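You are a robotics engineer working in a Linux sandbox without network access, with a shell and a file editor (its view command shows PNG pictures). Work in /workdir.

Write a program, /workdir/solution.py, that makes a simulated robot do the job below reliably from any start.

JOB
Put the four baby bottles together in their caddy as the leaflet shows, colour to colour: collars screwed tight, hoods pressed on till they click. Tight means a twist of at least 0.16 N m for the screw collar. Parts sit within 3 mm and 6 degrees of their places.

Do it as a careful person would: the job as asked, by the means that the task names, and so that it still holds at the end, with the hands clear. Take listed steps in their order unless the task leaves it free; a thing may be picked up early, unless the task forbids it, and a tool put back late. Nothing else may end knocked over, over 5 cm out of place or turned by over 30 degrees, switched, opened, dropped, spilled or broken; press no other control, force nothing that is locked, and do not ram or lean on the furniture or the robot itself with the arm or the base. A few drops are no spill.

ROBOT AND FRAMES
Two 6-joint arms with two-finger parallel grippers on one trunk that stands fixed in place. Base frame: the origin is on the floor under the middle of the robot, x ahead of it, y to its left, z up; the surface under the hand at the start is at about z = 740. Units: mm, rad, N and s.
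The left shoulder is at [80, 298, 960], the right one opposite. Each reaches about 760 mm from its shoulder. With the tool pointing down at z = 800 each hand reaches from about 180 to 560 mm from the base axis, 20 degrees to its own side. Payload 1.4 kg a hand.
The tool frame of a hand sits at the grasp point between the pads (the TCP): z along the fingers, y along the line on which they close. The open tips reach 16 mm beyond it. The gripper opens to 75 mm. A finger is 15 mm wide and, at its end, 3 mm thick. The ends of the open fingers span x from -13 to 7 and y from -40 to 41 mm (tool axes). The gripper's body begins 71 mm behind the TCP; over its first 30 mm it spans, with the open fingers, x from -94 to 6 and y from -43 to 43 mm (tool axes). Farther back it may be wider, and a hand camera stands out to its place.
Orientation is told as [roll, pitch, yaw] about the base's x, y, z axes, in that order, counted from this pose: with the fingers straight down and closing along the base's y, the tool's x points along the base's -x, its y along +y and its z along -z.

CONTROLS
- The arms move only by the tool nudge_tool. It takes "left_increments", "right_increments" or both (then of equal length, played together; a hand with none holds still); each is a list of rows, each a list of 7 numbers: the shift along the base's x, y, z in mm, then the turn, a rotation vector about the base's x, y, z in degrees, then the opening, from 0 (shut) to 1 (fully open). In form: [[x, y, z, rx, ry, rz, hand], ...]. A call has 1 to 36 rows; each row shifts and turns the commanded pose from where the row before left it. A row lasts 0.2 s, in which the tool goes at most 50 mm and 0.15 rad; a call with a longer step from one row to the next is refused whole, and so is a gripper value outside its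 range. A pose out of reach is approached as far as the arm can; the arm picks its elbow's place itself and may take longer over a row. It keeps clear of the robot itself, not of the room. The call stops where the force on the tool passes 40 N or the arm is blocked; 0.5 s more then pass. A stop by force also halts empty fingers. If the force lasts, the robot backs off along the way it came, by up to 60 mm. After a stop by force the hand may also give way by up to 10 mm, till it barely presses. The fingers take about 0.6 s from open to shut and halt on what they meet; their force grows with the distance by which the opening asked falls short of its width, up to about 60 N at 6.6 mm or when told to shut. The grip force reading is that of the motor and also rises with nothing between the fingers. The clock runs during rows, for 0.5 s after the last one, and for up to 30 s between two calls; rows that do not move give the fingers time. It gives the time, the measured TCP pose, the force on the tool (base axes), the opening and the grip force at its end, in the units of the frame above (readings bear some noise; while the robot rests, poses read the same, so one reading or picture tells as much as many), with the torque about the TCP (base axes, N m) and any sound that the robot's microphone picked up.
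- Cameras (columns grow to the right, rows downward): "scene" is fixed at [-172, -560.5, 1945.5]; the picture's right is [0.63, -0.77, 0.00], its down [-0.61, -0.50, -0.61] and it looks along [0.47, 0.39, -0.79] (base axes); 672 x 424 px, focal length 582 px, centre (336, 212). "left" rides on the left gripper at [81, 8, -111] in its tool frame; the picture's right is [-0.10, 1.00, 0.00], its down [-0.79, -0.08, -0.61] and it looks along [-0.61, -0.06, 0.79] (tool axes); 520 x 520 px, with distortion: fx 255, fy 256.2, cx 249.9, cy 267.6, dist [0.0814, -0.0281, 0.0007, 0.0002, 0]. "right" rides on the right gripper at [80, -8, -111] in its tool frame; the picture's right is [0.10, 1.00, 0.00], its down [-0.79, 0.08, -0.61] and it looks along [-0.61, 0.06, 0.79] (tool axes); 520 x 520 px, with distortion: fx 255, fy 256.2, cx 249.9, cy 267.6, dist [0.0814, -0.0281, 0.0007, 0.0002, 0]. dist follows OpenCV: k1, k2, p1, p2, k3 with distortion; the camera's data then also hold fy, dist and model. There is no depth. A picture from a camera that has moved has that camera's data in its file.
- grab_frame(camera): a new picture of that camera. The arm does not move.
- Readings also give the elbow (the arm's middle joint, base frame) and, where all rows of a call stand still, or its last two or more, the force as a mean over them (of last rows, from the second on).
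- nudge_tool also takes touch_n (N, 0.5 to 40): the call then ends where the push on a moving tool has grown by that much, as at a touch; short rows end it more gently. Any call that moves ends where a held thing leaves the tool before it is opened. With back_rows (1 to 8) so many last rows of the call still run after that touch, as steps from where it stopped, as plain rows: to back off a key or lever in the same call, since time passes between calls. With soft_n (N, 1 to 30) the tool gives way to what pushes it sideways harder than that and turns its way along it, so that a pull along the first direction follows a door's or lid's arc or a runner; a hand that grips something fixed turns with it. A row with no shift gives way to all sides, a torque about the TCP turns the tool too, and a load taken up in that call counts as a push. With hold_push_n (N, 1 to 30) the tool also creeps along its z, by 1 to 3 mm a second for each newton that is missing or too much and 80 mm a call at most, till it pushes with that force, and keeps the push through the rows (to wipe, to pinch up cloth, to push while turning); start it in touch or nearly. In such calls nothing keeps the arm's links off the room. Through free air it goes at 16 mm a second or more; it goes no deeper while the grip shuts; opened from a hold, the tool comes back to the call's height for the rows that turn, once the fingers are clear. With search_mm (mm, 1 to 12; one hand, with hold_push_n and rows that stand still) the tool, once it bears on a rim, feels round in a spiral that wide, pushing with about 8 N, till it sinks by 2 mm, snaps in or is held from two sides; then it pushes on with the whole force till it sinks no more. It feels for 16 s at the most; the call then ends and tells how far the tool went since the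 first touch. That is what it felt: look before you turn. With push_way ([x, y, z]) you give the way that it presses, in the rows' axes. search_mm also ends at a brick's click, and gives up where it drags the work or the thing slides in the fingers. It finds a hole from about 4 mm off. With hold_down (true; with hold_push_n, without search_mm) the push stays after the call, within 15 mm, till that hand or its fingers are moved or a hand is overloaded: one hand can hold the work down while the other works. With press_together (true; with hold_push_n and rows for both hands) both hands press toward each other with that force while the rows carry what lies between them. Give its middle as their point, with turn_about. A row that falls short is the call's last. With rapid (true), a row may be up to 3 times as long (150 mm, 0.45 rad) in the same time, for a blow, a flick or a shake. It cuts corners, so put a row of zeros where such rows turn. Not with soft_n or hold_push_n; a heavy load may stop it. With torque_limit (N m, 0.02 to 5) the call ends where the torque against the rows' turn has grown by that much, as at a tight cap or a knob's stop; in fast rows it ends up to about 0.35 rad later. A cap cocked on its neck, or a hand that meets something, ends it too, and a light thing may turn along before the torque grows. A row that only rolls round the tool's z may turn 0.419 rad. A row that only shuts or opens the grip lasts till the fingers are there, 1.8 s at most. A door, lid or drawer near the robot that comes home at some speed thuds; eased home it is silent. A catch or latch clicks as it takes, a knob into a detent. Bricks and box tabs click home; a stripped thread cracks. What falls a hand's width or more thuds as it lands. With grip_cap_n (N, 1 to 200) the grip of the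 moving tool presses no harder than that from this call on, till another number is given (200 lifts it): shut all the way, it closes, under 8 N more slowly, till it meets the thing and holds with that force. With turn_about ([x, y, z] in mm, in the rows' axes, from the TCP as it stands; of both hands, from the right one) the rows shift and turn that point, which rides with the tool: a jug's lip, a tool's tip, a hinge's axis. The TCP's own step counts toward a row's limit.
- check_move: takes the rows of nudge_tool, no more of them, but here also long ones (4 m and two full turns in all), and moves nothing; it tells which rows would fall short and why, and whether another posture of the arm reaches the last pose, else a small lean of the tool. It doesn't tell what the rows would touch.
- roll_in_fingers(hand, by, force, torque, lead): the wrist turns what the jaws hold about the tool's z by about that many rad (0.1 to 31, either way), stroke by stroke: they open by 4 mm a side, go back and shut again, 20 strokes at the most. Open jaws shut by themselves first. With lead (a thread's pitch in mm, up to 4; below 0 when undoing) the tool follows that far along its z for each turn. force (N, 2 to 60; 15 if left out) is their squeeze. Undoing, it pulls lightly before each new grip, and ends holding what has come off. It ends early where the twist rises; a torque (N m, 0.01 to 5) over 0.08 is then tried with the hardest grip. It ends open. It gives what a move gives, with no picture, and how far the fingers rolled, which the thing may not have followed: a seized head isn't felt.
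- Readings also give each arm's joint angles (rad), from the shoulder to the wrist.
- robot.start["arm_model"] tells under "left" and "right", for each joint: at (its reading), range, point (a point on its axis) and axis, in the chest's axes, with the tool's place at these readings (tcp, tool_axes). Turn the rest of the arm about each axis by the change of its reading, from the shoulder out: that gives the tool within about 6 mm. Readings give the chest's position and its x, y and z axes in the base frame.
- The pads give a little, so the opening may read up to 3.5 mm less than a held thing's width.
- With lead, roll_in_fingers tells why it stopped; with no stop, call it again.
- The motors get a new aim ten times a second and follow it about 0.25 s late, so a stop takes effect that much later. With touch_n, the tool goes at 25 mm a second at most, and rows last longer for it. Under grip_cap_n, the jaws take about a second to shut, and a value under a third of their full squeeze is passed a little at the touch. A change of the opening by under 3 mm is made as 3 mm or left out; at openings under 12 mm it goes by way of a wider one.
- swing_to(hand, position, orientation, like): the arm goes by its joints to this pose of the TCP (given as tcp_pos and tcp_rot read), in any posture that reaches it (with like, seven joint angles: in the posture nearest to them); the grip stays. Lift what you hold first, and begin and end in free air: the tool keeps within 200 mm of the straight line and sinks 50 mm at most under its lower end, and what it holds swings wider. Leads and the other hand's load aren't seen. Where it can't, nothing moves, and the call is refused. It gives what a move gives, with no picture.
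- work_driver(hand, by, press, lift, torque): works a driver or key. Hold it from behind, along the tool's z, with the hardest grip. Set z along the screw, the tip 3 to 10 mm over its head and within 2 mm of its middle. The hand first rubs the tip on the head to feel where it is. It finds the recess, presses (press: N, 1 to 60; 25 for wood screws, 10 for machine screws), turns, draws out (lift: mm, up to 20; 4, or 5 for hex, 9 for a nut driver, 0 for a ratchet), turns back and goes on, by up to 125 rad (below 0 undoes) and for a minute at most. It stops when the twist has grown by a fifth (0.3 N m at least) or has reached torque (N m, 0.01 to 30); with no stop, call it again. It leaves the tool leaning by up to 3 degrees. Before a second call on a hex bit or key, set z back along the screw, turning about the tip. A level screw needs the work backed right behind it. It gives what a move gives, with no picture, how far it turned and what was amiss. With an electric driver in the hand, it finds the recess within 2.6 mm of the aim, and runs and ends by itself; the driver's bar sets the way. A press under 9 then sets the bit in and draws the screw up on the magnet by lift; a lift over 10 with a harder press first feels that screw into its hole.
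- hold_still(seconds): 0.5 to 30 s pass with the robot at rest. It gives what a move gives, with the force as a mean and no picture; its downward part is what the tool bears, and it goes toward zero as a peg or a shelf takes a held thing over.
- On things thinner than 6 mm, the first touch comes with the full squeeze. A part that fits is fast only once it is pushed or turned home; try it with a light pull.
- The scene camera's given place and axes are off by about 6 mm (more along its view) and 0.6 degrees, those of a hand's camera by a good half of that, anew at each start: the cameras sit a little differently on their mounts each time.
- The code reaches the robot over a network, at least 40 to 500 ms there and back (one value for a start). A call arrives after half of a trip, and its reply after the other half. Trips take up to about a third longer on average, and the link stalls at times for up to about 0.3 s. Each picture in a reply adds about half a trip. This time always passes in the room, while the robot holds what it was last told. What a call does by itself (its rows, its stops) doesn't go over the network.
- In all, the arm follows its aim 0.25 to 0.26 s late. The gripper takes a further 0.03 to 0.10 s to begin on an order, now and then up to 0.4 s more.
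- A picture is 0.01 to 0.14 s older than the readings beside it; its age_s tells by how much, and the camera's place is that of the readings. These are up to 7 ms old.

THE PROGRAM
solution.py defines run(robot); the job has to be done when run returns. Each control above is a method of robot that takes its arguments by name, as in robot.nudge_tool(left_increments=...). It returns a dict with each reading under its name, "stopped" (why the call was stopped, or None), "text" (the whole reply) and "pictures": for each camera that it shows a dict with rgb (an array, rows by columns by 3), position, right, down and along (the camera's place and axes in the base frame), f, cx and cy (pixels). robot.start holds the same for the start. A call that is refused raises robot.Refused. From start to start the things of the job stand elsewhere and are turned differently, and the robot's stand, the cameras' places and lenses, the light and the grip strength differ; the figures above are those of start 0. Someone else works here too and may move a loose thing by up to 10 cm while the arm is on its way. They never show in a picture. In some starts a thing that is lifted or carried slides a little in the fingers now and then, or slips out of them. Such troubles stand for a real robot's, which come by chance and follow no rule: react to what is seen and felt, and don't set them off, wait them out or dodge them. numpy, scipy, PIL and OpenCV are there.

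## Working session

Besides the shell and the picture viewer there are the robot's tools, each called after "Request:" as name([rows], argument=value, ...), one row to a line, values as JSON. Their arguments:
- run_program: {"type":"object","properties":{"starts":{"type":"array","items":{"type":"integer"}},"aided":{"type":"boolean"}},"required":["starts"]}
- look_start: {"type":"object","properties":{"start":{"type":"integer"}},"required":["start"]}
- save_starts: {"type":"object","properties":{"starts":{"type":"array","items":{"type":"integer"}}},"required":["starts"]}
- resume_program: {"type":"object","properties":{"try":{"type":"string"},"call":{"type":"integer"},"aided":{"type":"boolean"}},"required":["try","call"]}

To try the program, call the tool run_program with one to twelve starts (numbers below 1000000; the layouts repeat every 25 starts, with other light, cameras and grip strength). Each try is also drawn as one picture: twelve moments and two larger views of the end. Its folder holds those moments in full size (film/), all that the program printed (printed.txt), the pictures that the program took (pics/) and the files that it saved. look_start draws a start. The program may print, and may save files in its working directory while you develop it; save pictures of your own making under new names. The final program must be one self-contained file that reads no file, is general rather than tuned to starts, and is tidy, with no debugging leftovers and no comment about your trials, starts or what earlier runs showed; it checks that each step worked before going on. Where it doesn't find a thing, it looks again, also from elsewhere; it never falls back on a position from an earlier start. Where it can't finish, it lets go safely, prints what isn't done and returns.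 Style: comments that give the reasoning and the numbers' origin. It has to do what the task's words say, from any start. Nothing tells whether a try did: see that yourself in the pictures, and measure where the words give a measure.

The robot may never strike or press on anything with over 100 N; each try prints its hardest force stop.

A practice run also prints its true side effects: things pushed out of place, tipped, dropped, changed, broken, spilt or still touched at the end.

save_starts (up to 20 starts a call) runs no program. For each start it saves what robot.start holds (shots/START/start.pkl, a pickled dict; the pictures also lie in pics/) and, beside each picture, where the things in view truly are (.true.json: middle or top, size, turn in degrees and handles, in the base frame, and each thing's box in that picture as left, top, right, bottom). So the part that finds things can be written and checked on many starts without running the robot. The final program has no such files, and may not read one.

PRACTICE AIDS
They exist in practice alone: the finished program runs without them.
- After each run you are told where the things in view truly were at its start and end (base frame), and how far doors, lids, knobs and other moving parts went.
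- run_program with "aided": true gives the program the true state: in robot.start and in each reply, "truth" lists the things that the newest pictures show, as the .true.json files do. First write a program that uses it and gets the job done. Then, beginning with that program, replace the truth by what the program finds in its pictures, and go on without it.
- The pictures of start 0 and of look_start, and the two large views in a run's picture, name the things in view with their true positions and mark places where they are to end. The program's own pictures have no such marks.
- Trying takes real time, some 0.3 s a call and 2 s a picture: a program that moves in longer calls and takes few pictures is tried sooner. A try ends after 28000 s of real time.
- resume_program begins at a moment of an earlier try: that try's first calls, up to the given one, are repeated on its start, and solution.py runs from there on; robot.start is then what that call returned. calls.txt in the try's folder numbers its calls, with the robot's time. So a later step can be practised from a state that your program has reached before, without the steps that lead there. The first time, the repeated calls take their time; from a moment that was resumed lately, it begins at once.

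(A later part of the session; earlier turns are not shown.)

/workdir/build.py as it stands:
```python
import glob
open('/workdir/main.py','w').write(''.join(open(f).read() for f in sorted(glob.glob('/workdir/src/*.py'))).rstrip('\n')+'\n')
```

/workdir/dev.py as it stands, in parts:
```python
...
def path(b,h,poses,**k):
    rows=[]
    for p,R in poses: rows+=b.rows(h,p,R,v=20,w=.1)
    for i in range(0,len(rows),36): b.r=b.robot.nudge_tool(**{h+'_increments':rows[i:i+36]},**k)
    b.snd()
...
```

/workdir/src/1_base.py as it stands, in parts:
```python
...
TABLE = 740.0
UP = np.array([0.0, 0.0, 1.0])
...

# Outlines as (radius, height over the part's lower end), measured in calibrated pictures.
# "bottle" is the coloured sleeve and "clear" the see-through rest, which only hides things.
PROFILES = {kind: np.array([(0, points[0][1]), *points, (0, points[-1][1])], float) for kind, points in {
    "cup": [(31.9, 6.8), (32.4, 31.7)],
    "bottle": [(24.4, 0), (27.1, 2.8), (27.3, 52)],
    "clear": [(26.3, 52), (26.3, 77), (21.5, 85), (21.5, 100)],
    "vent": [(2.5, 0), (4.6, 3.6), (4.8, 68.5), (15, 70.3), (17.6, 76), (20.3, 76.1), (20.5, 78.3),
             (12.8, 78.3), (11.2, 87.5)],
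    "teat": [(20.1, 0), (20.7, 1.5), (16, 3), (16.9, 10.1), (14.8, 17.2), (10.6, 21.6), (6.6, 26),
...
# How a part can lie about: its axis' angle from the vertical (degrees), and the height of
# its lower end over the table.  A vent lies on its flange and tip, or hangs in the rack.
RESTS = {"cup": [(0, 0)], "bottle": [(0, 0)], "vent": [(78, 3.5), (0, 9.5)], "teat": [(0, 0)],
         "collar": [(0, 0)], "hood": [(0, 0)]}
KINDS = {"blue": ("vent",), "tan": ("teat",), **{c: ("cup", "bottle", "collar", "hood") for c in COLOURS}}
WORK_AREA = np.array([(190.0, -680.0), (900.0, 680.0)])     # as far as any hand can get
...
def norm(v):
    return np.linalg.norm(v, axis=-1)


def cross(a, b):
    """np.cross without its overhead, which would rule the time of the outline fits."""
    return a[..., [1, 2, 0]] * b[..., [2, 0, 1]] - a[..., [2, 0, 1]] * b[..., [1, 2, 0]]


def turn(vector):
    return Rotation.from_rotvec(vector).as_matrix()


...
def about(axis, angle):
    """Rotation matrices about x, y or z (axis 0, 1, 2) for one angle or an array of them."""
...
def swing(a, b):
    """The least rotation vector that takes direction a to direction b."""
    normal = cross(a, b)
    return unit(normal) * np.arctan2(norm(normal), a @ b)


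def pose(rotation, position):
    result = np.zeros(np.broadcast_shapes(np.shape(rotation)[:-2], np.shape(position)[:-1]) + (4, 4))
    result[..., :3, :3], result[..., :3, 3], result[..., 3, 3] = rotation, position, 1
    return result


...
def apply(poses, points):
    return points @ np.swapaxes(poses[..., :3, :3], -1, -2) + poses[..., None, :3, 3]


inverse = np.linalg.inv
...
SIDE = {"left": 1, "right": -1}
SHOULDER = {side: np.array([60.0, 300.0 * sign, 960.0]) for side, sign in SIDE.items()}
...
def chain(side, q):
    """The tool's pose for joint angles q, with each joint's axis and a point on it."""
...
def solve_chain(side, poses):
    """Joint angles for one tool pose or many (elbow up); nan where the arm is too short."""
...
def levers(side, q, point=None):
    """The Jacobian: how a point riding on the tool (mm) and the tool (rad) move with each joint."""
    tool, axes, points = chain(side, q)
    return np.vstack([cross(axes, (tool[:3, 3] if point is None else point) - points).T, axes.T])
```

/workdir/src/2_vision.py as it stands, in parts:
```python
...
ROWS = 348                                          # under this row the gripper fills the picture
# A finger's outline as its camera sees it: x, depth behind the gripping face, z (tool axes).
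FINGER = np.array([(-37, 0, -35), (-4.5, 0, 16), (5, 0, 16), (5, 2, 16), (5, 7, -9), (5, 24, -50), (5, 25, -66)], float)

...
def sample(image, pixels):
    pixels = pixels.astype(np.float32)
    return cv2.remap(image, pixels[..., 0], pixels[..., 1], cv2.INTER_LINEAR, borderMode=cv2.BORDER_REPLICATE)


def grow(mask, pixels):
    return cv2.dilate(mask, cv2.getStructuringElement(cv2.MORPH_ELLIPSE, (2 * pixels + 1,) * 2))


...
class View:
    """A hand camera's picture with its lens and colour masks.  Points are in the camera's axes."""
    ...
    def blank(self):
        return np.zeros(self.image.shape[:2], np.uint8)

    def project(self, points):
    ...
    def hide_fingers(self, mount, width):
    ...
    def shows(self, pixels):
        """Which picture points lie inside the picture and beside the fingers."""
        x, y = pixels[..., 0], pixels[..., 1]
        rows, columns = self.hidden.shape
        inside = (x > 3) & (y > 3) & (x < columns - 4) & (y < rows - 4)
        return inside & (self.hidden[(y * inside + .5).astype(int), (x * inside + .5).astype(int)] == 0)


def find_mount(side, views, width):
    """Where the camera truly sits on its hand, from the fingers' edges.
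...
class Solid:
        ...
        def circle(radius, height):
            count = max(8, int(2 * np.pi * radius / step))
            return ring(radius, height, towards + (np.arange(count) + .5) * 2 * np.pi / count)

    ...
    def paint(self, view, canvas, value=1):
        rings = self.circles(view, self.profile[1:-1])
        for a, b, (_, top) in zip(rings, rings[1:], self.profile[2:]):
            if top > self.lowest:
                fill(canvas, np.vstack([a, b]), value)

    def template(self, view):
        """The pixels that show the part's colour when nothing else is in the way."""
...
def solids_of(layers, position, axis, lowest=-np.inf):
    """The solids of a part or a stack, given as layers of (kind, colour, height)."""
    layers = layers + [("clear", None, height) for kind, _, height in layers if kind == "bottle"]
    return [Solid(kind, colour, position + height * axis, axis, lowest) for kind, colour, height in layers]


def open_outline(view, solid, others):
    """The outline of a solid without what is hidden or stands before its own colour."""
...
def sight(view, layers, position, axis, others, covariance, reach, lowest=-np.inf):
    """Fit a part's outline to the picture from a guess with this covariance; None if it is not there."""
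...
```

```bash
cd /workdir && python3 - <<'E'
import re
s=open('src/2_vision.py').read()
s=s.replace("FINGER = np.array([(-37, 0, -35), (-4.5, 0, 16), (5, 0, 16), (5, 2, 16), (5, 7, -9), (5, 24, -50), (5, 25, -66)], float)",
"FINGER = np.array([(-41, 0, -36.2), (-7.1, 0, 14.8), (6.5, 0, 14.8), (6.5, 2.7, 14.8), (9.4, 5.8, -15.7),\n                   (9.4, 21.2, -52.5), (9.4, 23, -67)])")
open('src/2_vision.py','w').write(s)
s=open('src/1_base.py').read()
s=s.replace('''    "vent": [(2.5, 0), (4.6, 3.6), (4.8, 68.5), (15, 70.3), (17.6, 76), (20.3, 76.1), (20.5, 78.3),
             (12.8, 78.3), (11.2, 87.5)],''','''    "vent": [(2.5, -76.1), (4.6, -72.5), (4.8, -7.6), (15, -5.8), (17.6, -.1), (20.3, 0), (20.5, 2.2),
             (12.8, 2.2), (11.2, 11.4)],''')
s=s.replace("# Outlines as (radius, height over the part's lower end), measured in calibrated pictures.","# Outlines as (radius, height over the face that the part sits on), measured in calibrated pictures.")
s=s.replace('''# its lower end over the table.  A vent lies on its flange and tip, or hangs in the rack.''','''# that face's middle over the table.  A vent lies on its flange and tip, or hangs in the rack.''')
s=s.replace('"vent": [(78, 3.5), (0, 9.5)]','"vent": [(78, 20), (0, 85.5)]')
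open('src/1_base.py','w').write(s)
E
cat > src/3_map.py <<'E'

# --------------------------------------------------------------------------- the map

def skew(v):
    return np.array([[0, -v[2], v[1]], [v[2], 0, -v[0]], [-v[1], v[0], 0]])


def carried(arm):
    """How a point at this arm from a body's origin moves when the body shifts and turns."""
    return np.block([[np.eye(3), -skew(arm)], [np.zeros((3, 3)), np.eye(3)]])


def both(rotation):
    return np.kron(np.eye(2), rotation)


def spread(sideways, height, tilt, yaw=None):
    return np.diag(np.square([sideways, sideways, height, tilt, tilt, tilt if yaw is None else yaw]))


class Body:
    """A loose part, a cup, or a bottle with all that has been put on it."""

    def __init__(self, kind, colour, position, axis):
        self.kind, self.colour, self.position, self.axis = kind, colour, position, axis
        self.layers = [(kind, colour, 0.0)]
        self.placed = kind == "cup"                 # cups, and bottles in them, are never forgotten
        self.slot = None                            # its rows in the filter
        self.seen = self.missed = self.last = 0

    @property
    def upright(self):
        return self.axis[2] > .9

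    @property
    def lowest(self):
        """An upright vent's tube is inside the rack or a bottle."""
        return -4.0 if self.kind == "vent" and self.upright else -np.inf

    def in_view(self, camera):
        return (self.position - camera[:3, 3]) @ camera[:3, :3], self.axis @ camera[:3, :3]

    def solids(self, camera):
        return solids_of(self.layers, *self.in_view(camera), self.lowest)

    def rest_spread(self, sideways):
        if self.kind == "vent":                     # it may lean on something, or hang askew
            return spread(sideways, 2, .04) if self.upright else spread(sideways, 2, .06, sideways / 40)
        return spread(sideways, .4, .004) if self.upright else spread(sideways, 1.5, .04, sideways / 40)


class Map:
    """A Kalman filter over the errors of both arms' readings and the poses of all parts."""

    # An arm's unknowns, with how large they come: joint offsets; sag of joints 2 to 5 under
    # the hand's weight; play of joints 4 to 6; scale errors; a part of each joint's error
    # that changes from posture to posture; shift and turn of the shoulder; of the tool.
    ARM = np.array([.006, .012, .012, .04, .02, .05, .012, .012, .03, .015, .005, .005, .005] + [.008] * 6
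                   + [.0015, .002, .002, .003, .003, .003] + [5, 5, 4, .012, .015, .005] + [1.5] * 3 + [.008] * 3)
    PASSING = slice(19, 25)
    ROOM = 48                                       # bodies; the job has 24
    GATE = 30.0                                     # chi-square of 5 unknowns; passed once in 60000

    def __init__(self, mounts):
        self.mounts, self.looks = mounts, 0
        size = len(self.ARM)
        self.slots = {side: slice(i * size, (i + 1) * size) for i, side in enumerate(SIDE)}
        self.errors = {side: np.zeros(size) for side in SIDE}
        self.restart()

    def restart(self):
        """Forget the parts, and keep the arms' errors as a first guess only."""
        self.bodies, self.posture = [], {}
        self.covariance = np.diag(np.r_[self.ARM, self.ARM, np.zeros(6 * self.ROOM)] ** 2)

    # ---- the arms

    @staticmethod
    def joint_terms(side, q):
        tool, axes, points = chain(side, q)
        lever = (axes * cross(UP, apply(tool, np.array([[-44.0, 0, -110]])) - points)).sum(1)  # the hand's weight
        return np.hstack([np.eye(6), np.diag(lever / 300)[:, 1:5], np.diag(np.tanh(lever / 15))[:, 3:],
                          np.diag(q - (0, .5, 1.5, 1, 1.57, 0)), np.eye(6)])

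    @staticmethod
    def ends(side, x):
        stand = turn(x[28:31])
        return pose(stand, SHOULDER[side] + x[25:28] - stand @ SHOULDER[side]), pose(turn(x[34:37]), x[31:34])

    def tool(self, side, q, x=None):
        """Where the tool truly is when the joints read q."""
        x = self.errors[side] if x is None else x
        stand, tip = self.ends(side, x)
        return stand @ chain(side, q + self.joint_terms(side, q) @ x[:25])[0] @ tip

    def joints(self, side, poses):
        """The readings at which the tool truly has this pose; only roughly for many poses at once."""
        x = self.errors[side]
        stand, tip = self.ends(side, x)
        true = solve_chain(side, inverse(stand) @ poses @ inverse(tip))
        if true.ndim > 1 or np.isnan(true).any():
            return true - x[:6] - np.r_[0, x[6:8], 0, 0, 0]
        q = true
        for _ in range(3):
            q = true - self.joint_terms(side, q) @ x[:25]
        return q

    def camera(self, side, q, x=None):
        """The camera's pose, and how it moves with the arm's unknowns."""
        tool = self.tool(side, q, x)
        camera = tool @ self.mounts[side]
        eye = camera[:3, 3]
        return camera, np.hstack([levers(side, q, eye) @ self.joint_terms(side, q), carried(eye - SHOULDER[side]),
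                                  carried(eye - tool[:3, 3]) @ both(tool[:3, :3])])

    # ---- the parts

    def add(self, body, covariance):
        used = [b.slot.start for b in self.bodies]
        free = [i for i in range(2 * len(self.ARM), len(self.covariance), 6) if i not in used]
        if not free:
            self.remove(min((b for b in self.bodies if not b.placed), key=lambda b: b.seen))
            return self.add(body, covariance)
        body.slot = slice(free[0], free[0] + 6)
        self.covariance[body.slot] = self.covariance[:, body.slot] = 0
        self.covariance[body.slot, body.slot] = covariance
        self.bodies.append(body)
        return body

    def remove(self, body):
        if body in self.bodies:
            self.bodies.remove(body)

    def loosen(self, body, covariance):
        self.covariance[body.slot, body.slot] += covariance

    def relative(self, side, camera, motion, body, position):
        """How the body's pose in the camera's axes depends on all unknowns."""
        rows = np.zeros((6, len(self.covariance)))
        rows[:, body.slot] = np.eye(6)
        rows[:, self.slots[side]] = -carried(position - camera[:3, 3]) @ motion
        return both(camera[:3, :3].T) @ rows

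    def correct(self, side, q, sightings):
        """Fold in sightings (body: Sighting), and return those that disagree with the rest."""
        sightings, rejected = dict(sightings), {}
        change, rounds = np.zeros(len(self.covariance)), 0
        while sightings:
            camera, motion = self.camera(side, q, self.errors[side] + change[self.slots[side]])
            rows, values = [], []
            for body, sighting in sightings.items():
                position, axis = body.position + change[body.slot][:3], turn(change[body.slot][3:]) @ body.axis
                rows.append(sighting.rows @ self.relative(side, camera, motion, body, position))
                values.append(sighting.misfit((position - camera[:3, 3]) @ camera[:3, :3], axis @ camera[:3, :3]))
            rows = np.vstack(rows)
            shared = self.covariance @ rows.T
            weight = inverse(rows @ shared + np.eye(len(rows)))
            pull = weight @ (np.concatenate(values) + rows @ change)
            change, rounds = shared @ pull, rounds + 1
            if rounds < 2:
                continue
            # Each sighting's chi-square against what all the others say.
            misfit = [pull[i:i + 5] @ np.linalg.solve(weight[i:i + 5, i:i + 5], pull[i:i + 5]) for i in range(0, len(rows), 5)]
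            if max(misfit) < self.GATE:
                self.covariance -= shared @ weight @ shared.T
                self.covariance = (self.covariance + self.covariance.T) / 2
                for name, slot in self.slots.items():
                    self.errors[name] = self.errors[name] + change[slot]
                for body in self.bodies:
                    body.position, body.axis = body.position + change[body.slot][:3], turn(change[body.slot][3:]) @ body.axis
                for body in sightings:
                    body.seen, body.missed, body.last = body.seen + 1, 0, self.looks
                break
            worst = list(sightings)[int(np.argmax(misfit))]
            rejected[worst], rounds = sightings.pop(worst), 0
        return rejected

    def absorb(self, side, q, sightings):
        """Fold in sightings; a clear one that disagrees means that the part was moved."""
        moved = {body: s for body, s in self.correct(side, q, sightings).items() if s.support > .75 and s.count > 30}
        for body in moved:
            self.loosen(body, spread(4, 0, 0) if body.placed else body.rest_spread(25))
        self.correct(side, q, moved)

    def observe(self, side, q, view, in_hand=()):
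        """Learn from one picture.  `in_hand` are the solids that the hand holds."""
        self.looks += 1
        # The passing part of the joints' errors is new after some 0.4 rad of travel.
        passing = np.arange(len(self.covariance))[self.slots[side]][self.PASSING]
        kept = np.exp(-norm(q - self.posture.get(side, q + 9)) / .4 - .03)
        self.covariance[passing] *= kept
        self.covariance[:, passing] *= kept
        self.covariance[passing, passing] += (1 - kept ** 2) * self.ARM[self.PASSING] ** 2
        self.errors[side][self.PASSING] *= kept
        self.posture[side] = q

        self.track(side, q, view, list(in_hand))
        if self.discover(side, q, view, list(in_hand)):
            self.track(side, q, view, list(in_hand))
        self.forget(side, q, view, list(in_hand))

    def ahead(self, view, camera):
        """The bodies that may show in the picture, with their solids."""
        found = {}
        for body in self.bodies:
            solids = body.solids(camera)
            pixels = view.project(np.array([s.middle for s in solids]))
            if min(s.middle[2] for s in solids) > 30 and ((pixels > -50) & (pixels < (570, ROWS + 30))).all(1).any():
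                found[body] = solids
        return found

    def track(self, side, q, view, in_hand):
        camera, motion = self.camera(side, q)
        ahead, sightings = self.ahead(view, camera), {}
        for body in ahead:
            position, axis = body.in_view(camera)
            if body.last == self.looks or norm(position) > 620:
                continue
            rows = self.relative(side, camera, motion, body, body.position)
            covariance = 4 * rows @ self.covariance @ rows.T + spread(2, 2, .02)
            reach = 3 + 1.5 * np.sqrt(covariance[0, 0] + covariance[1, 1]) * view.focal[0] / norm(position)
            others = in_hand + [s for other, solids in ahead.items() if other is not body for s in solids]
            sighting = sight(view, body.layers, position, axis, others, covariance, reach, body.lowest)
            if sighting:
                sightings[body] = sighting
        self.absorb(side, q, sightings)

    def discover(self, side, q, view, in_hand):
        """Look for parts in the colours that the known parts do not account for."""
        camera, motion = self.camera(side, q)
        known = in_hand + [s for body, solids in self.ahead(view, camera).items()
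                           if body.last == self.looks or body.placed and body.seen > 3 for s in solids]
        taken = view.blank()
        for solid in known:
            solid.paint(view, taken)
        taken = grow(taken, 2)
        own = self.slots[side]
        doubt = np.sqrt(np.diag(motion @ self.covariance[own, own] @ motion.T)[3:5].max())
        sightings = {}
        for colour in KINDS:
            count, labels, stats, _ = cv2.connectedComponentsWithStats(view.masks[colour] & (1 - (taken | view.hidden)))
            for label in np.flatnonzero(stats[1:, cv2.CC_STAT_AREA] >= 90) + 1:
                found = recognise(view, camera, colour, (labels == label).astype(np.uint8), 1 - taken, known, doubt)
                if not found:
                    continue
                body, sighting = found
                near = [b for b in self.bodies if (b.kind, b.colour) == (body.kind, colour) and b.last < self.looks
                        and b not in sightings and b.axis @ body.axis > .8
                        and norm(b.position - body.position) < 30 + 800 * doubt]
                if near:
                    body = min(near, key=lambda b: norm(b.position - body.position))
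                else:
                    self.add(body, body.rest_spread(40))
                sightings[body] = sighting
        self.absorb(side, q, sightings)
        for body in sightings:
            if not body.seen:
                self.remove(body)
        return any(body.last == self.looks for body in sightings)

    def forget(self, side, q, view, in_hand):
        """Drop parts whose place is in plain sight and empty."""
        camera, _ = self.camera(side, q)
        ahead = self.ahead(view, camera)
        for body, solids in ahead.items():
            if body.last == self.looks or body.placed and body.seen > 3 or norm(solids[0].middle) > 520:
                continue
            shape = solids[0].template(view)
            for other in in_hand + [s for b, more in ahead.items() if b is not body for s in more]:
                if norm(other.middle) < norm(solids[0].middle) + 15 and norm(other.middle - solids[0].middle) > 20:
                    other.paint(view, shape, 0)
            area = int(shape.sum())
            if area > 120 and (shape & view.masks[body.colour]).sum() < .25 * area:
                body.missed += 1
                bare = (shape & view.wood & (1 - view.masks["tan"])).sum() > .6 * area
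                if bare or body.missed > min(body.seen, 3):
                    self.remove(body)


def recognise(view, camera, colour, blob, free, others, doubt):
    """The part, lying on the table in one of its ways, that best explains a blob of colour.

    `doubt` is how far (rad) the camera's tilt may be off.  Gives a Body and its Sighting, or None.
    """
    eye, rotation = camera[:3, 3], camera[:3, :3]

    def on_level(pixels, height):
        rays = view.rays(pixels) @ rotation.T
        return eye + rays * ((height - eye[2]) / np.minimum(rays[..., 2:], -.05))

    def middle(mask):
        moments = cv2.moments(mask, True)
        return np.array([moments["m10"], moments["m01"]]) / max(moments["m00"], 1), moments["m00"]

    centre, area = middle(blob)
    guesses = []
    for kind in KINDS[colour]:
        for tilt, height in RESTS[kind]:
            offset = (-15 if tilt else 4) if kind == "vent" else PROFILES[kind][1:-1, 1].mean()
            level = TABLE + height + offset * np.cos(np.radians(tilt))
            spot = on_level(centre, level)
            if (spot[:2] < WORK_AREA[0]).any() or (spot[:2] > WORK_AREA[1]).any() or norm(spot - eye) > 600:
                continue
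            axes = [np.cos(np.radians(tilt)) * UP]
            if tilt % 180:                          # a lying part: along the blob, either way round
                flat = on_level(np.argwhere(blob)[::3, ::-1], level)[:, :2]
                ways = np.linalg.eigh(np.cov(flat.T))[1].T[::-1][:1 if kind == "vent" else 2]
                axes = [axes[0] + sign * np.sin(np.radians(tilt)) * np.r_[way, 0] for way in ways for sign in (1, -1)]
            for axis in axes:
                body = Body(kind, colour, spot - offset * axis, axis)
                for _ in range(3):                  # slide it till its pixels' middle is the blob's
                    shape = body.solids(camera)[0].template(view) & free
                    own_centre, own_area = middle(shape)
                    if not .4 < own_area / area < 2.5:
                        break
                    body.position = body.position + spot - on_level(own_centre, level)
                else:
                    guesses.append(((shape & blob).sum() / (shape | blob).sum(), body))
    best, best_score = None, .5
    for overlap, body in sorted(guesses, key=lambda guess: -guess[0])[:2]:
        if overlap < .45:
            continue
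        covariance = body.rest_spread(8) + spread(0, 1.5 + 300 * doubt, .02 + doubt)
        covariance = both(rotation.T) @ covariance @ both(rotation)
        sighting = sight(view, body.layers, *body.in_view(camera), others, covariance, 6, body.lowest)
        if sighting and sighting.support > .65 and sighting.count >= 22:
            shape = solids_of(body.layers, sighting.position, sighting.axis, body.lowest)[0].template(view) & free
            score = sighting.support * (shape & blob).sum() / max(1, (shape | blob).sum())
            if score > best_score:
                best, best_score = (body, sighting), score
    return best

E
python3 build.py && cat > tmp/t1.py <<'E'
import sys,glob,pickle,time;sys.path.insert(0,'/workdir')
import main as M
from main import *
np.set_printoptions(precision=2,suppress=True,linewidth=170)
NM={'baby bottle':'bottle','vent tube':'vent','teat':'teat','screw collar':'collar','bottle hood':'hood'}
def q6(r,h):return np.delete(np.array(r[h+'_joint angles']),2)
def load(d):
    L=pickle.load(open(d+'/log.pkl','rb'));T=[]
    V=[(l['cam'],q6(l['r'],l['cam']),View(dict(l['pic'],rgb=cv2.imdecode(l['pic']['rgb'],1) if l['pic']['rgb'].ndim<3 else l['pic']['rgb']))) for l in L]
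    for l in L:T+=truths(l['g']['truth'],T)
    return V,T
def truths(tr,T=()):
    out=[]
    for t in tr:
        c=np.array(t['centre'],float);y=np.radians(t['yaw'])
        if 'caddy' in t['name']:new=[('cup',np.r_[c[:2]+(k-1.5)*82*np.array([np.cos(y),np.sin(y)]),740],UP) for k in range(4)]
        else:
            k=NM[t['name']];a=np.radians(t['tilt']);a=np.array([np.sin(a)*np.sin(y),-np.sin(a)*np.cos(y),np.cos(a)])
            new=[(k,c+a*{'vent':32.3,'bottle':-50,'teat':-20,'collar':-9,'hood':-24}[k],a)]
        out+=[n for n in new if not any(norm(n[1]-o[1])<5 for o in T)]
    return out
def compare(m,T,verbose=True):
    pairs=[];extra=[];left=list(T)
    for b in sorted(m.bodies,key=lambda b:-b.seen):
        c=[t for t in left if t[0]==b.kind and norm(t[1]-b.position)<35]
        if c:pairs.append((b,c[0]));left=[t for t in left if t is not c[0]]
        else:extra.append(b)
    A=np.array([b.position[:2] for b,t in pairs]);B=np.array([t[1][:2] for b,t in pairs]);a,b=A-A.mean(0),B-B.mean(0)
    th=np.arctan2((a[:,0]*b[:,1]-a[:,1]*b[:,0]).sum(),(a*b).sum());e=a@about(2,th)[:2,:2].T-b
    print(' n',len(pairs),'shift',A.mean(0)-B.mean(0),'rms',np.sqrt((e**2).sum(1).mean()).round(2),'max',norm(e).max().round(1),pairs[norm(e).argmax()][0].kind,'minseen',sorted(b.seen for b,t in pairs)[:5],
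      'vent',[(round(b.position[2]-t[1][2],1).item(),round(np.degrees(norm(swing(b.axis,t[2]))),1).item()) for b,t in pairs if b.kind=='vent'])
    if extra or left:print('   extra',[(b.kind,b.colour,b.position.round(),b.seen) for b in extra],'missing',[(t[0],t[1].round()) for t in left])
def draw(m,h,q,v,f=1.5):
    im=cv2.resize(np.clip(v.image*1.2,0,255).astype(np.uint8)[:,:,::-1],None,fx=f,fy=f,interpolation=cv2.INTER_CUBIC);cam=m.camera(h,q)[0];A=m.ahead(v,cam);al=[s for S in A.values() for s in S]
    for b,S in A.items():
        for s in S:
            if s.colour:
                for p in v.project(open_outline(v,s,al)[0]):cv2.circle(im,tuple(((p+.5)*f).astype(int)),1,(255,255,255) if b.last==m.looks else (0,0,255),-1)
    return im
def survey(V,ims=None):
    mounts={h:find_mount(h,[v for s,q,v in V if s==h][:12],75.) for h in SIDE};m=Map(mounts)
    for h,q,v in V:v.hide_fingers(mounts[h],75.)
    for ps in range(2):
        m.restart()
        for h,q,v in V:
            m.observe(h,q,v)
            if ims is not None and ps==1:ims.append(draw(m,h,q,v))
        yield m
if __name__=='__main__':
  for st in sys.argv[1:]:
    V,T=load('runs/025_start'+st);t=time.time();ims=[]
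    print(st)
    for m in survey(V,ims):compare(m,T)
    print('   t',round(time.time()-t,1))
  cv2.imwrite('tmp/a.png',np.vstack([np.hstack([ims[i],ims[j]]) for i,j in((1,4),(5,9),(12,13))]))
E
OMP_NUM_THREADS=1 python3 tmp/t1.py 0 1 2 5 10 12 22 24
```

```text
0
 n 19 shift [-5.43  0.83] rms 0.65 max 1.7 bottle minseen [2, 3, 3, 3, 3] vent [(-0.3, 0.4), (-0.3, 0.7), (-0.8, 0.7)]
   extra [('hood', 'yellow', array([455., 106., 740.]), 10), ('collar', 'yellow', array([353.,  72., 740.]), 7), ('collar', 'purple', array([352., 247., 740.]), 6), ('hood', 'purple', array([588., 466., 740.]), 2)] missing [('vent', array([ 426., -402.,  760.]))]
 n 19 shift [-5.7   0.42] rms 0.61 max 1.7 bottle minseen [2, 3, 3, 3, 4] vent [(-0.3, 0.4), (-0.3, 0.7), (-0.9, 0.6)]
   extra [('hood', 'yellow', array([454., 105., 740.]), 10), ('collar', 'yellow', array([352.,  71., 740.]), 7), ('collar', 'purple', array([352., 247., 740.]), 6), ('hood', 'purple', array([588., 465., 740.]), 2)] missing [('vent', array([ 426., -402.,  760.]))]
   t 3.9
1
 n 19 shift [-11.61  -1.59] rms 0.48 max 0.8 vent minseen [2, 2, 2, 3, 3] vent [(-0.1, 0.4), (-0.1, 0.5), (0.1, 0.6), (0.3, 0.4)]
   extra [('collar', 'yellow', array([336.,  -7., 740.]), 8), ('hood', 'purple', array([426., 215., 740.]), 5), ('hood', 'yellow', array([580., 297., 740.]), 4), ('hood', 'pink', array([631., 380., 740.]), 4), ('collar', 'purple', array([ 733., -254.,  740.]), 2)] missing []
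 n 19 shift [-11.69  -1.68] rms 0.48 max 0.7 hood minseen [2, 2, 2, 3, 3] vent [(-0.1, 0.4), (-0.1, 0.5), (0.1, 0.5), (0.2, 0.4)]
   extra [('collar', 'yellow', array([336.,  -8., 740.]), 8), ('hood', 'purple', array([425., 215., 740.]), 5), ('hood', 'yellow', array([580., 297., 740.]), 4), ('hood', 'pink', array([630., 380., 740.]), 4), ('collar', 'purple', array([ 732., -254.,  740.]), 2)] missing []
   t 4.4
2
 n 21 shift [4.41 0.15] rms 0.77 max 2.3 vent minseen [2, 3, 3, 3, 3] vent [(-0.2, 0.2), (-0.0, 1.4), (-0.3, 3.4), (-0.4, 1.7)]
   extra [('hood', 'purple', array([424.,  36., 740.]), 7), ('hood', 'yellow', array([302., 102., 740.]), 6), ('collar', 'purple', array([ 456., -160.,  739.]), 6)] missing []
 n 21 shift [4.42 0.02] rms 0.77 max 2.3 vent minseen [3, 3, 3, 3, 3] vent [(-0.2, 0.2), (0.0, 1.4), (-0.9, 1.0), (-0.3, 3.4)]
   extra [('hood', 'purple', array([424.,  36., 740.]), 7), ('hood', 'yellow', array([302., 102., 740.]), 6), ('collar', 'purple', array([ 456., -160.,  739.]), 6)] missing []
   t 4.1
5
 n 22 shift [-7.23 -5.93] rms 4.73 max 20.0 vent minseen [2, 2, 3, 3, 3] vent [(0.6, 0.3), (0.2, 9.2), (0.8, 40.7), (0.8, 0.4)]
   extra [('collar', 'purple', array([ 441., -143.,  740.]), 6), ('hood', 'purple', array([360., 261., 740.]), 5)] missing []
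 n 22 shift [-7.35 -6.42] rms 4.72 max 19.9 vent minseen [2, 2, 3, 3, 3] vent [(0.6, 0.4), (0.2, 9.3), (0.8, 40.8), (0.8, 0.4)]
   extra [('collar', 'purple', array([ 441., -143.,  740.]), 6), ('hood', 'purple', array([360., 261., 740.]), 5)] missing []
   t 4.2
10
 n 21 shift [4.56 5.99] rms 0.55 max 0.8 bottle minseen [1, 2, 2, 3, 3] vent [(0.2, 1.5), (0.5, 0.3), (-0.9, 0.2), (-1.6, 0.4)]
   extra [('hood', 'purple', array([492., 130., 740.]), 8), ('hood', 'yellow', array([609., 213., 740.]), 7), ('collar', 'purple', array([ 626., -257.,  740.]), 6)] missing []
 n 21 shift [4.9  5.96] rms 0.57 max 1.0 bottle minseen [2, 2, 2, 3, 3] vent [(0.3, 1.4), (0.6, 0.4), (0.2, 0.4), (-1.1, 0.5)]
   extra [('hood', 'purple', array([492., 130., 740.]), 8), ('hood', 'yellow', array([610., 213., 740.]), 7), ('collar', 'purple', array([ 626., -258.,  740.]), 6)] missing []
   t 4.1
12
 n 19 shift [ 4.27 -2.05] rms 0.61 max 1.4 bottle minseen [2, 2, 2, 3, 3] vent [(-2.8, 0.6), (-0.9, 0.3), (-0.1, 0.6), (-0.3, 0.4)]
   extra [('hood', 'purple', array([248., 171., 739.]), 6), ('hood', 'yellow', array([ 345., -132.,  740.]), 6), ('hood', 'pink', array([457., 351., 740.]), 5), ('collar', 'yellow', array([ 295., -239.,  740.]), 4), ('collar', 'purple', array([ 680., -392.,  740.]), 4)] missing []
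 n 19 shift [ 4.46 -2.51] rms 0.61 max 1.4 bottle minseen [2, 2, 2, 3, 3] vent [(-2.8, 0.7), (-0.9, 0.4), (-0.1, 0.6), (-0.2, 0.4)]
   extra [('hood', 'purple', array([249., 170., 739.]), 6), ('hood', 'yellow', array([ 345., -132.,  740.]), 6), ('hood', 'pink', array([457., 351., 740.]), 5), ('collar', 'yellow', array([ 295., -240.,  740.]), 4), ('collar', 'purple', array([ 680., -392.,  740.]), 4)] missing []
   t 4.2
22
 n 21 shift [-4.39 -1.49] rms 1.26 max 5.0 vent minseen [2, 3, 3, 3, 5] vent [(-0.5, 0.5), (1.0, 10.0), (-0.2, 0.1), (1.6, 1.9)]
   extra [('collar', 'purple', array([ 489., -144.,  740.]), 6), ('hood', 'purple', array([485., 350., 740.]), 5), ('bottle', 'purple', array([ 484., -141.,  740.]), 1)] missing [('teat', array([ 699., -514.,  740.]))]
 n 21 shift [-4.17 -1.88] rms 1.26 max 5.1 vent minseen [1, 2, 3, 3, 3] vent [(-0.4, 0.4), (-0.6, 0.0), (1.3, 1.8), (1.7, 9.8)]
   extra [('collar', 'purple', array([ 489., -144.,  740.]), 6), ('hood', 'purple', array([485., 349., 739.]), 5), ('bottle', 'purple', array([ 484., -141.,  740.]), 1)] missing [('teat', array([ 699., -514.,  740.]))]
   t 4.2
24
 n 21 shift [ 2.46 -4.59] rms 1.05 max 3.4 vent minseen [2, 3, 3, 3, 3] vent [(0.5, 0.9), (-0.6, 1.8), (1.7, 6.9), (-0.2, 1.7)]
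   extra [('collar', 'purple', array([426.,  56., 740.]), 8), ('hood', 'purple', array([456., 470., 740.]), 3), ('hood', 'yellow', array([730., 347., 740.]), 3)] missing []
 n 21 shift [ 2.88 -5.56] rms 1.06 max 3.7 vent minseen [2, 3, 3, 3, 3] vent [(0.5, 0.9), (-0.4, 1.8), (1.5, 6.8), (-0.5, 1.6)]
   extra [('collar', 'purple', array([426.,  55., 740.]), 8), ('hood', 'purple', array([457., 469., 740.]), 3), ('hood', 'yellow', array([730., 346., 740.]), 3)] missing []
   t 4.1
```

```bash
cd /workdir && cat > tmp/t2.py <<'E'
from t1 import *
def crops(st,P,n=6):
    V,T=load('runs/025_start'+st)
    mounts={h:find_mount(h,[v for s,q,v in V if s==h][:12],75.) for h in SIDE};m=Map(mounts);out=[]
    for h,q,v in V:v.hide_fingers(mounts[h],75.)
    for ps in range(2):
        m.restart()
        for i,(h,q,v) in enumerate(V):
            m.observe(h,q,v)
            if ps:
                c=apply(inverse(m.camera(h,q)[0]),np.array([P],float));p=v.project(c)[0]
                if c[0,2]>0 and v.shows(p[None])[0] and norm(c[0])<600:
                    im=cv2.copyMakeBorder(draw(m,h,q,v,2.5),120,120,120,120,0);x,y=(p*2.5).astype(int);im=im[y:y+240,x:x+240].copy();cv2.putText(im,f'{st}:{i} d{norm(c[0]):.0f}',(3,15),0,.5,(0,255,0));out.append(im)
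    print(st,[(b.kind,b.position.round(),b.axis,b.seen) for b in m.bodies if norm(b.position-P)<45],[t for t in T if norm(t[1]-P)<45])
    return np.hstack((out+[np.zeros((240,240,3),np.uint8)]*n)[:n])
if __name__=='__main__':cv2.imwrite('tmp/a.png',np.vstack([crops(*a) for a in eval(sys.argv[1])]))
E
OMP_NUM_THREADS=1 PYTHONPATH=tmp python3 tmp/t2.py "[('0',(426,-402,760)),('5',(700,-335,760)),('5',(370,-430,760)),('22',(699,-514,750)),('22',(466,-380,760))]"
```

```text
Traceback (most recent call last):
  File "/workdir/tmp/t2.py", line 1, in <module>
    from t1 import *
  File "/workdir/tmp/t1.py", line 2, in <module>
    import main as M
  File "/workdir/main.py", line 14, in <module>
    import cv2
ModuleNotFoundError: No module named 'cv2'
```

View /workdir/tmp/a.png

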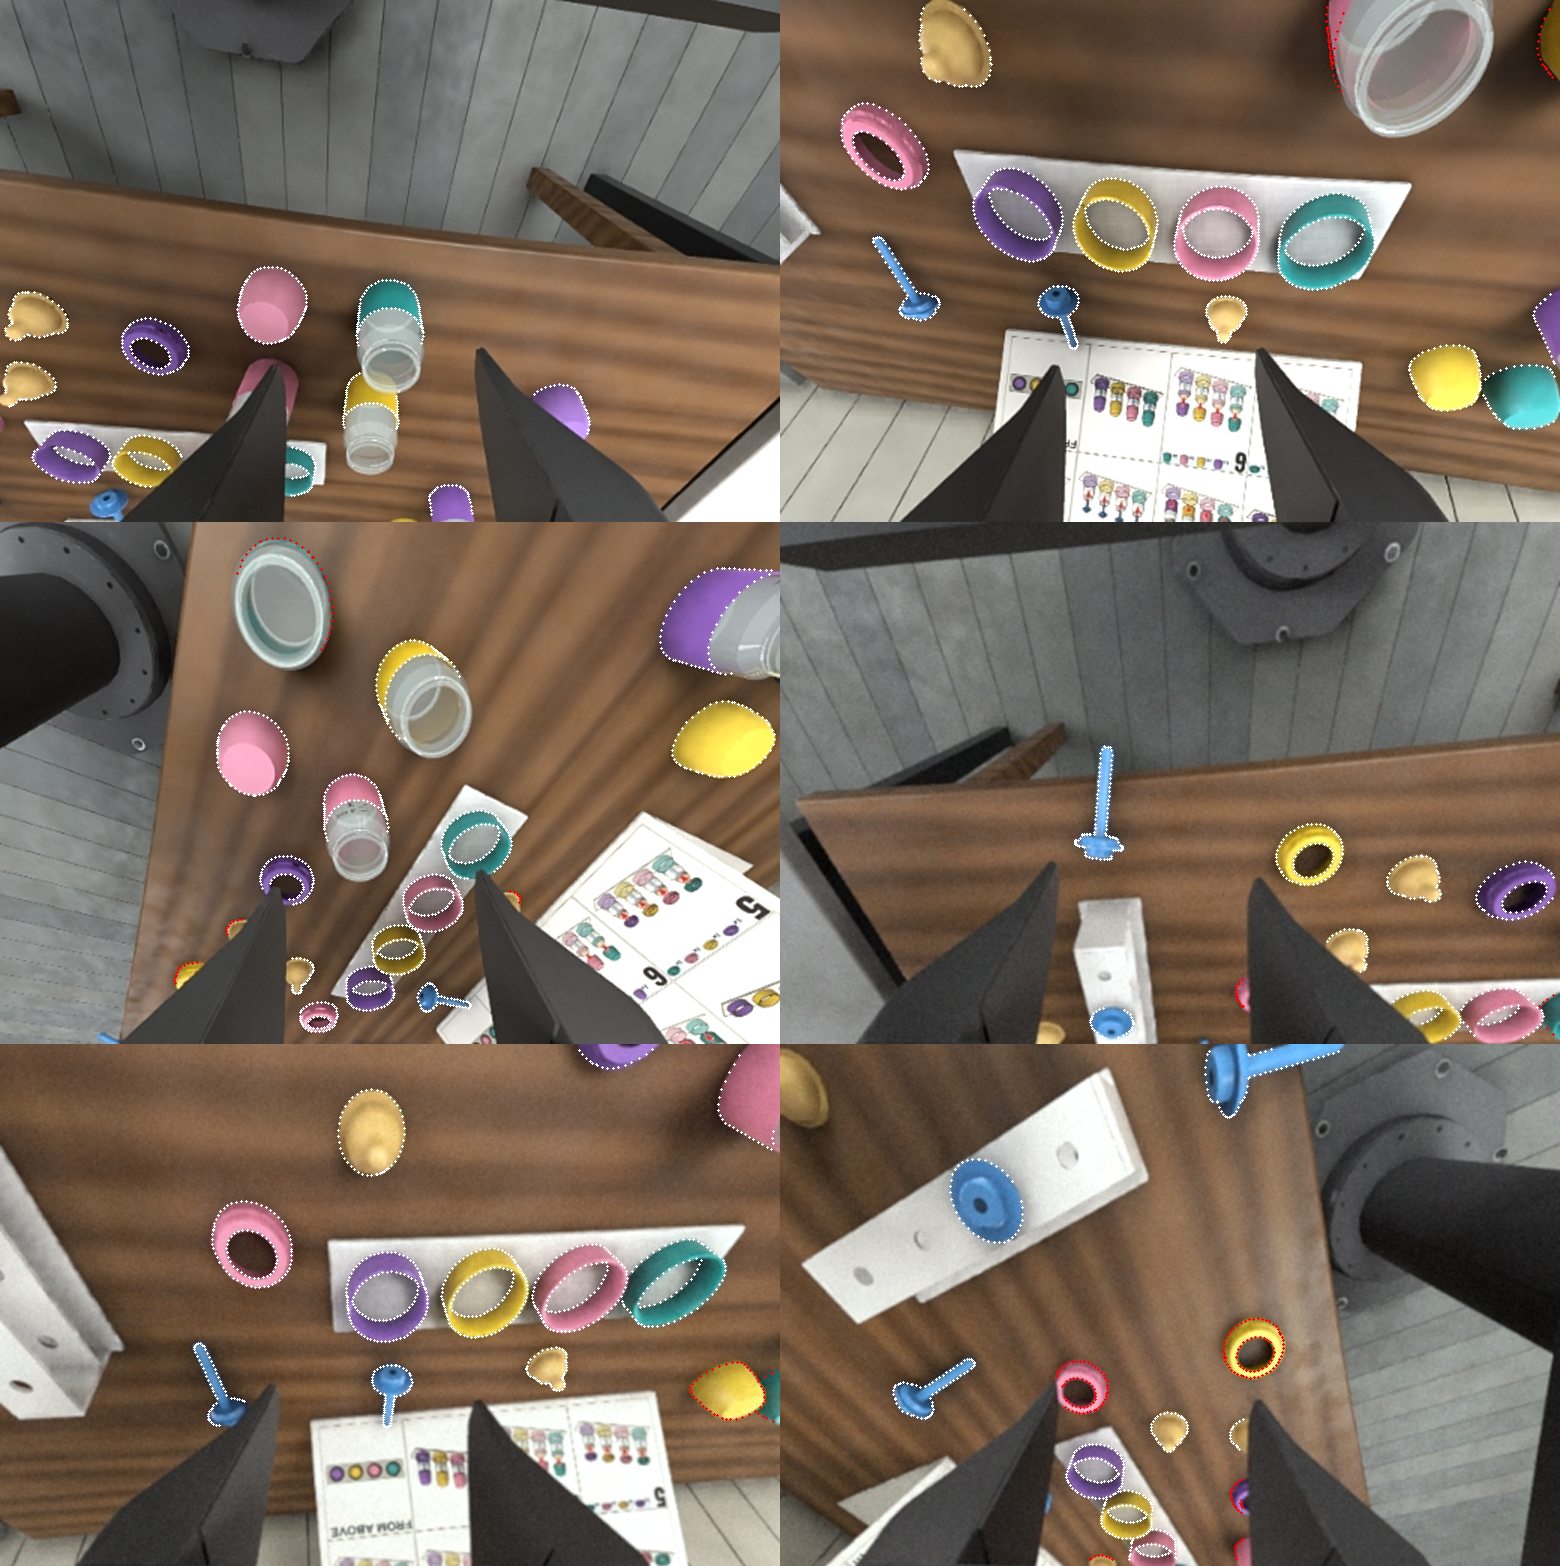

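```bash
cd /workdir && export OMP_NUM_THREADS=1 && python3 tmp/t2.py "[('0',(426,-402,760)),('5',(715,-345,760)),('5',(372,-418,760)),('22',(699,-514,750)),('22',(466,-380,760))]"
```

```text
0 [] [('vent', array([ 425.88, -402.12,  759.72]), array([ 0.8 , -0.56,  0.21]))]
5 [('vent', array([ 689., -366.,  761.]), array([ 0.26, -0.95,  0.19]), 4)] [('vent', array([ 716.5 , -345.21,  759.72]), array([ 0.82, -0.53,  0.21]))]
5 [('vent', array([ 363., -425.,  761.]), array([0.51, 0.83, 0.21]), 3)] [('vent', array([ 372.27, -418.92,  759.72]), array([0.5 , 0.84, 0.21]))]
22 [] [('teat', array([ 699., -514.,  740.]), array([ 0., -0.,  1.]))]
22 [('vent', array([ 455., -383.,  761.]), array([-0.29,  0.95,  0.13]), 1)] [('vent', array([ 464.1 , -379.25,  759.5 ]), array([-0.12,  0.98,  0.14]))]
```

View /workdir/tmp/a.png

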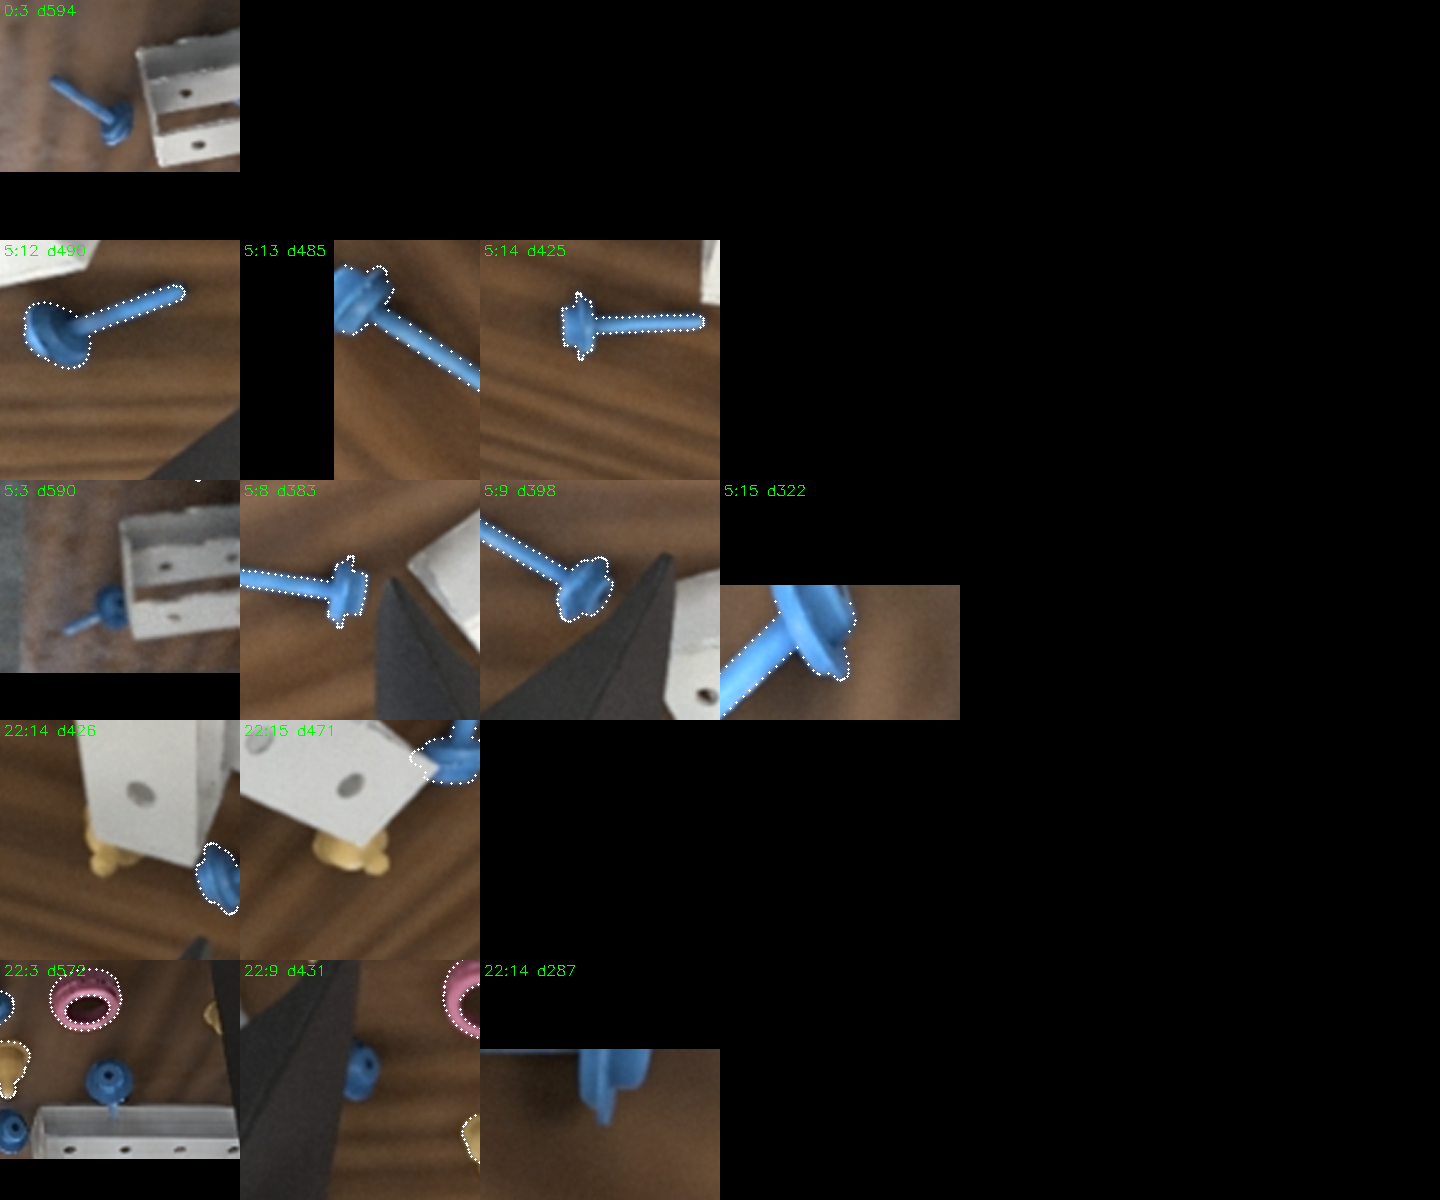

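```bash
cd /workdir && export OMP_NUM_THREADS=1 && cat > tmp/t3.py <<'E'
from t1 import *
out=[]
for st in '0 1 2 5 10 12 22 24'.split():
    V,T=load('runs/025_start'+st);m=list(survey(V))[-1]
    X,Y=np.meshgrid(np.arange(150,950,4.),np.arange(-700,700,4.),indexing='ij');N={}
    for z in(4,68):
        n=np.zeros((3,)+X.shape)
        for h,q,v in V:
            cam=m.camera(h,q)[0];cv=v.blank()
            for S in m.ahead(v,cam).values():
                for s in S:s.paint(v,cv)
            c=apply(inverse(cam),np.stack([X,Y,X*0+740+z],-1));p=v.project(c);ok=v.shows(p)&(c[...,2]>30)&(norm(c)<700)&(sample(grow(cv,3),p)==0)
            n+=np.array([ok,ok&(sample(v.pale,p)>0),ok&(sample(v.wood,p)>0)])
        N[z]=n
    im=np.zeros(X.shape+(3,),np.uint8);im[N[4][0]>0]=(70,70,70);im[N[4][2]>0]=(40,90,140)
    low=(N[4][2]==0)&(N[4][1]>0);im[low]=(160,160,160);im[low&(N[68][2]==0)]=(255,255,255)
    for b in m.bodies:cv2.circle(im,(int((b.position[1]+700)/4),int((b.position[0]-150)/4)),5,(0,200,0) if b.kind!='cup' else (255,0,255),1)
    out.append(cv2.resize(im[::-1,::-1],None,fx=2,fy=2,interpolation=0))
cv2.imwrite('tmp/a.png',np.vstack([np.hstack(out[i:i+2]) for i in range(0,8,2)]))
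E
python3 tmp/t3.py
```

```text
(no output)
```

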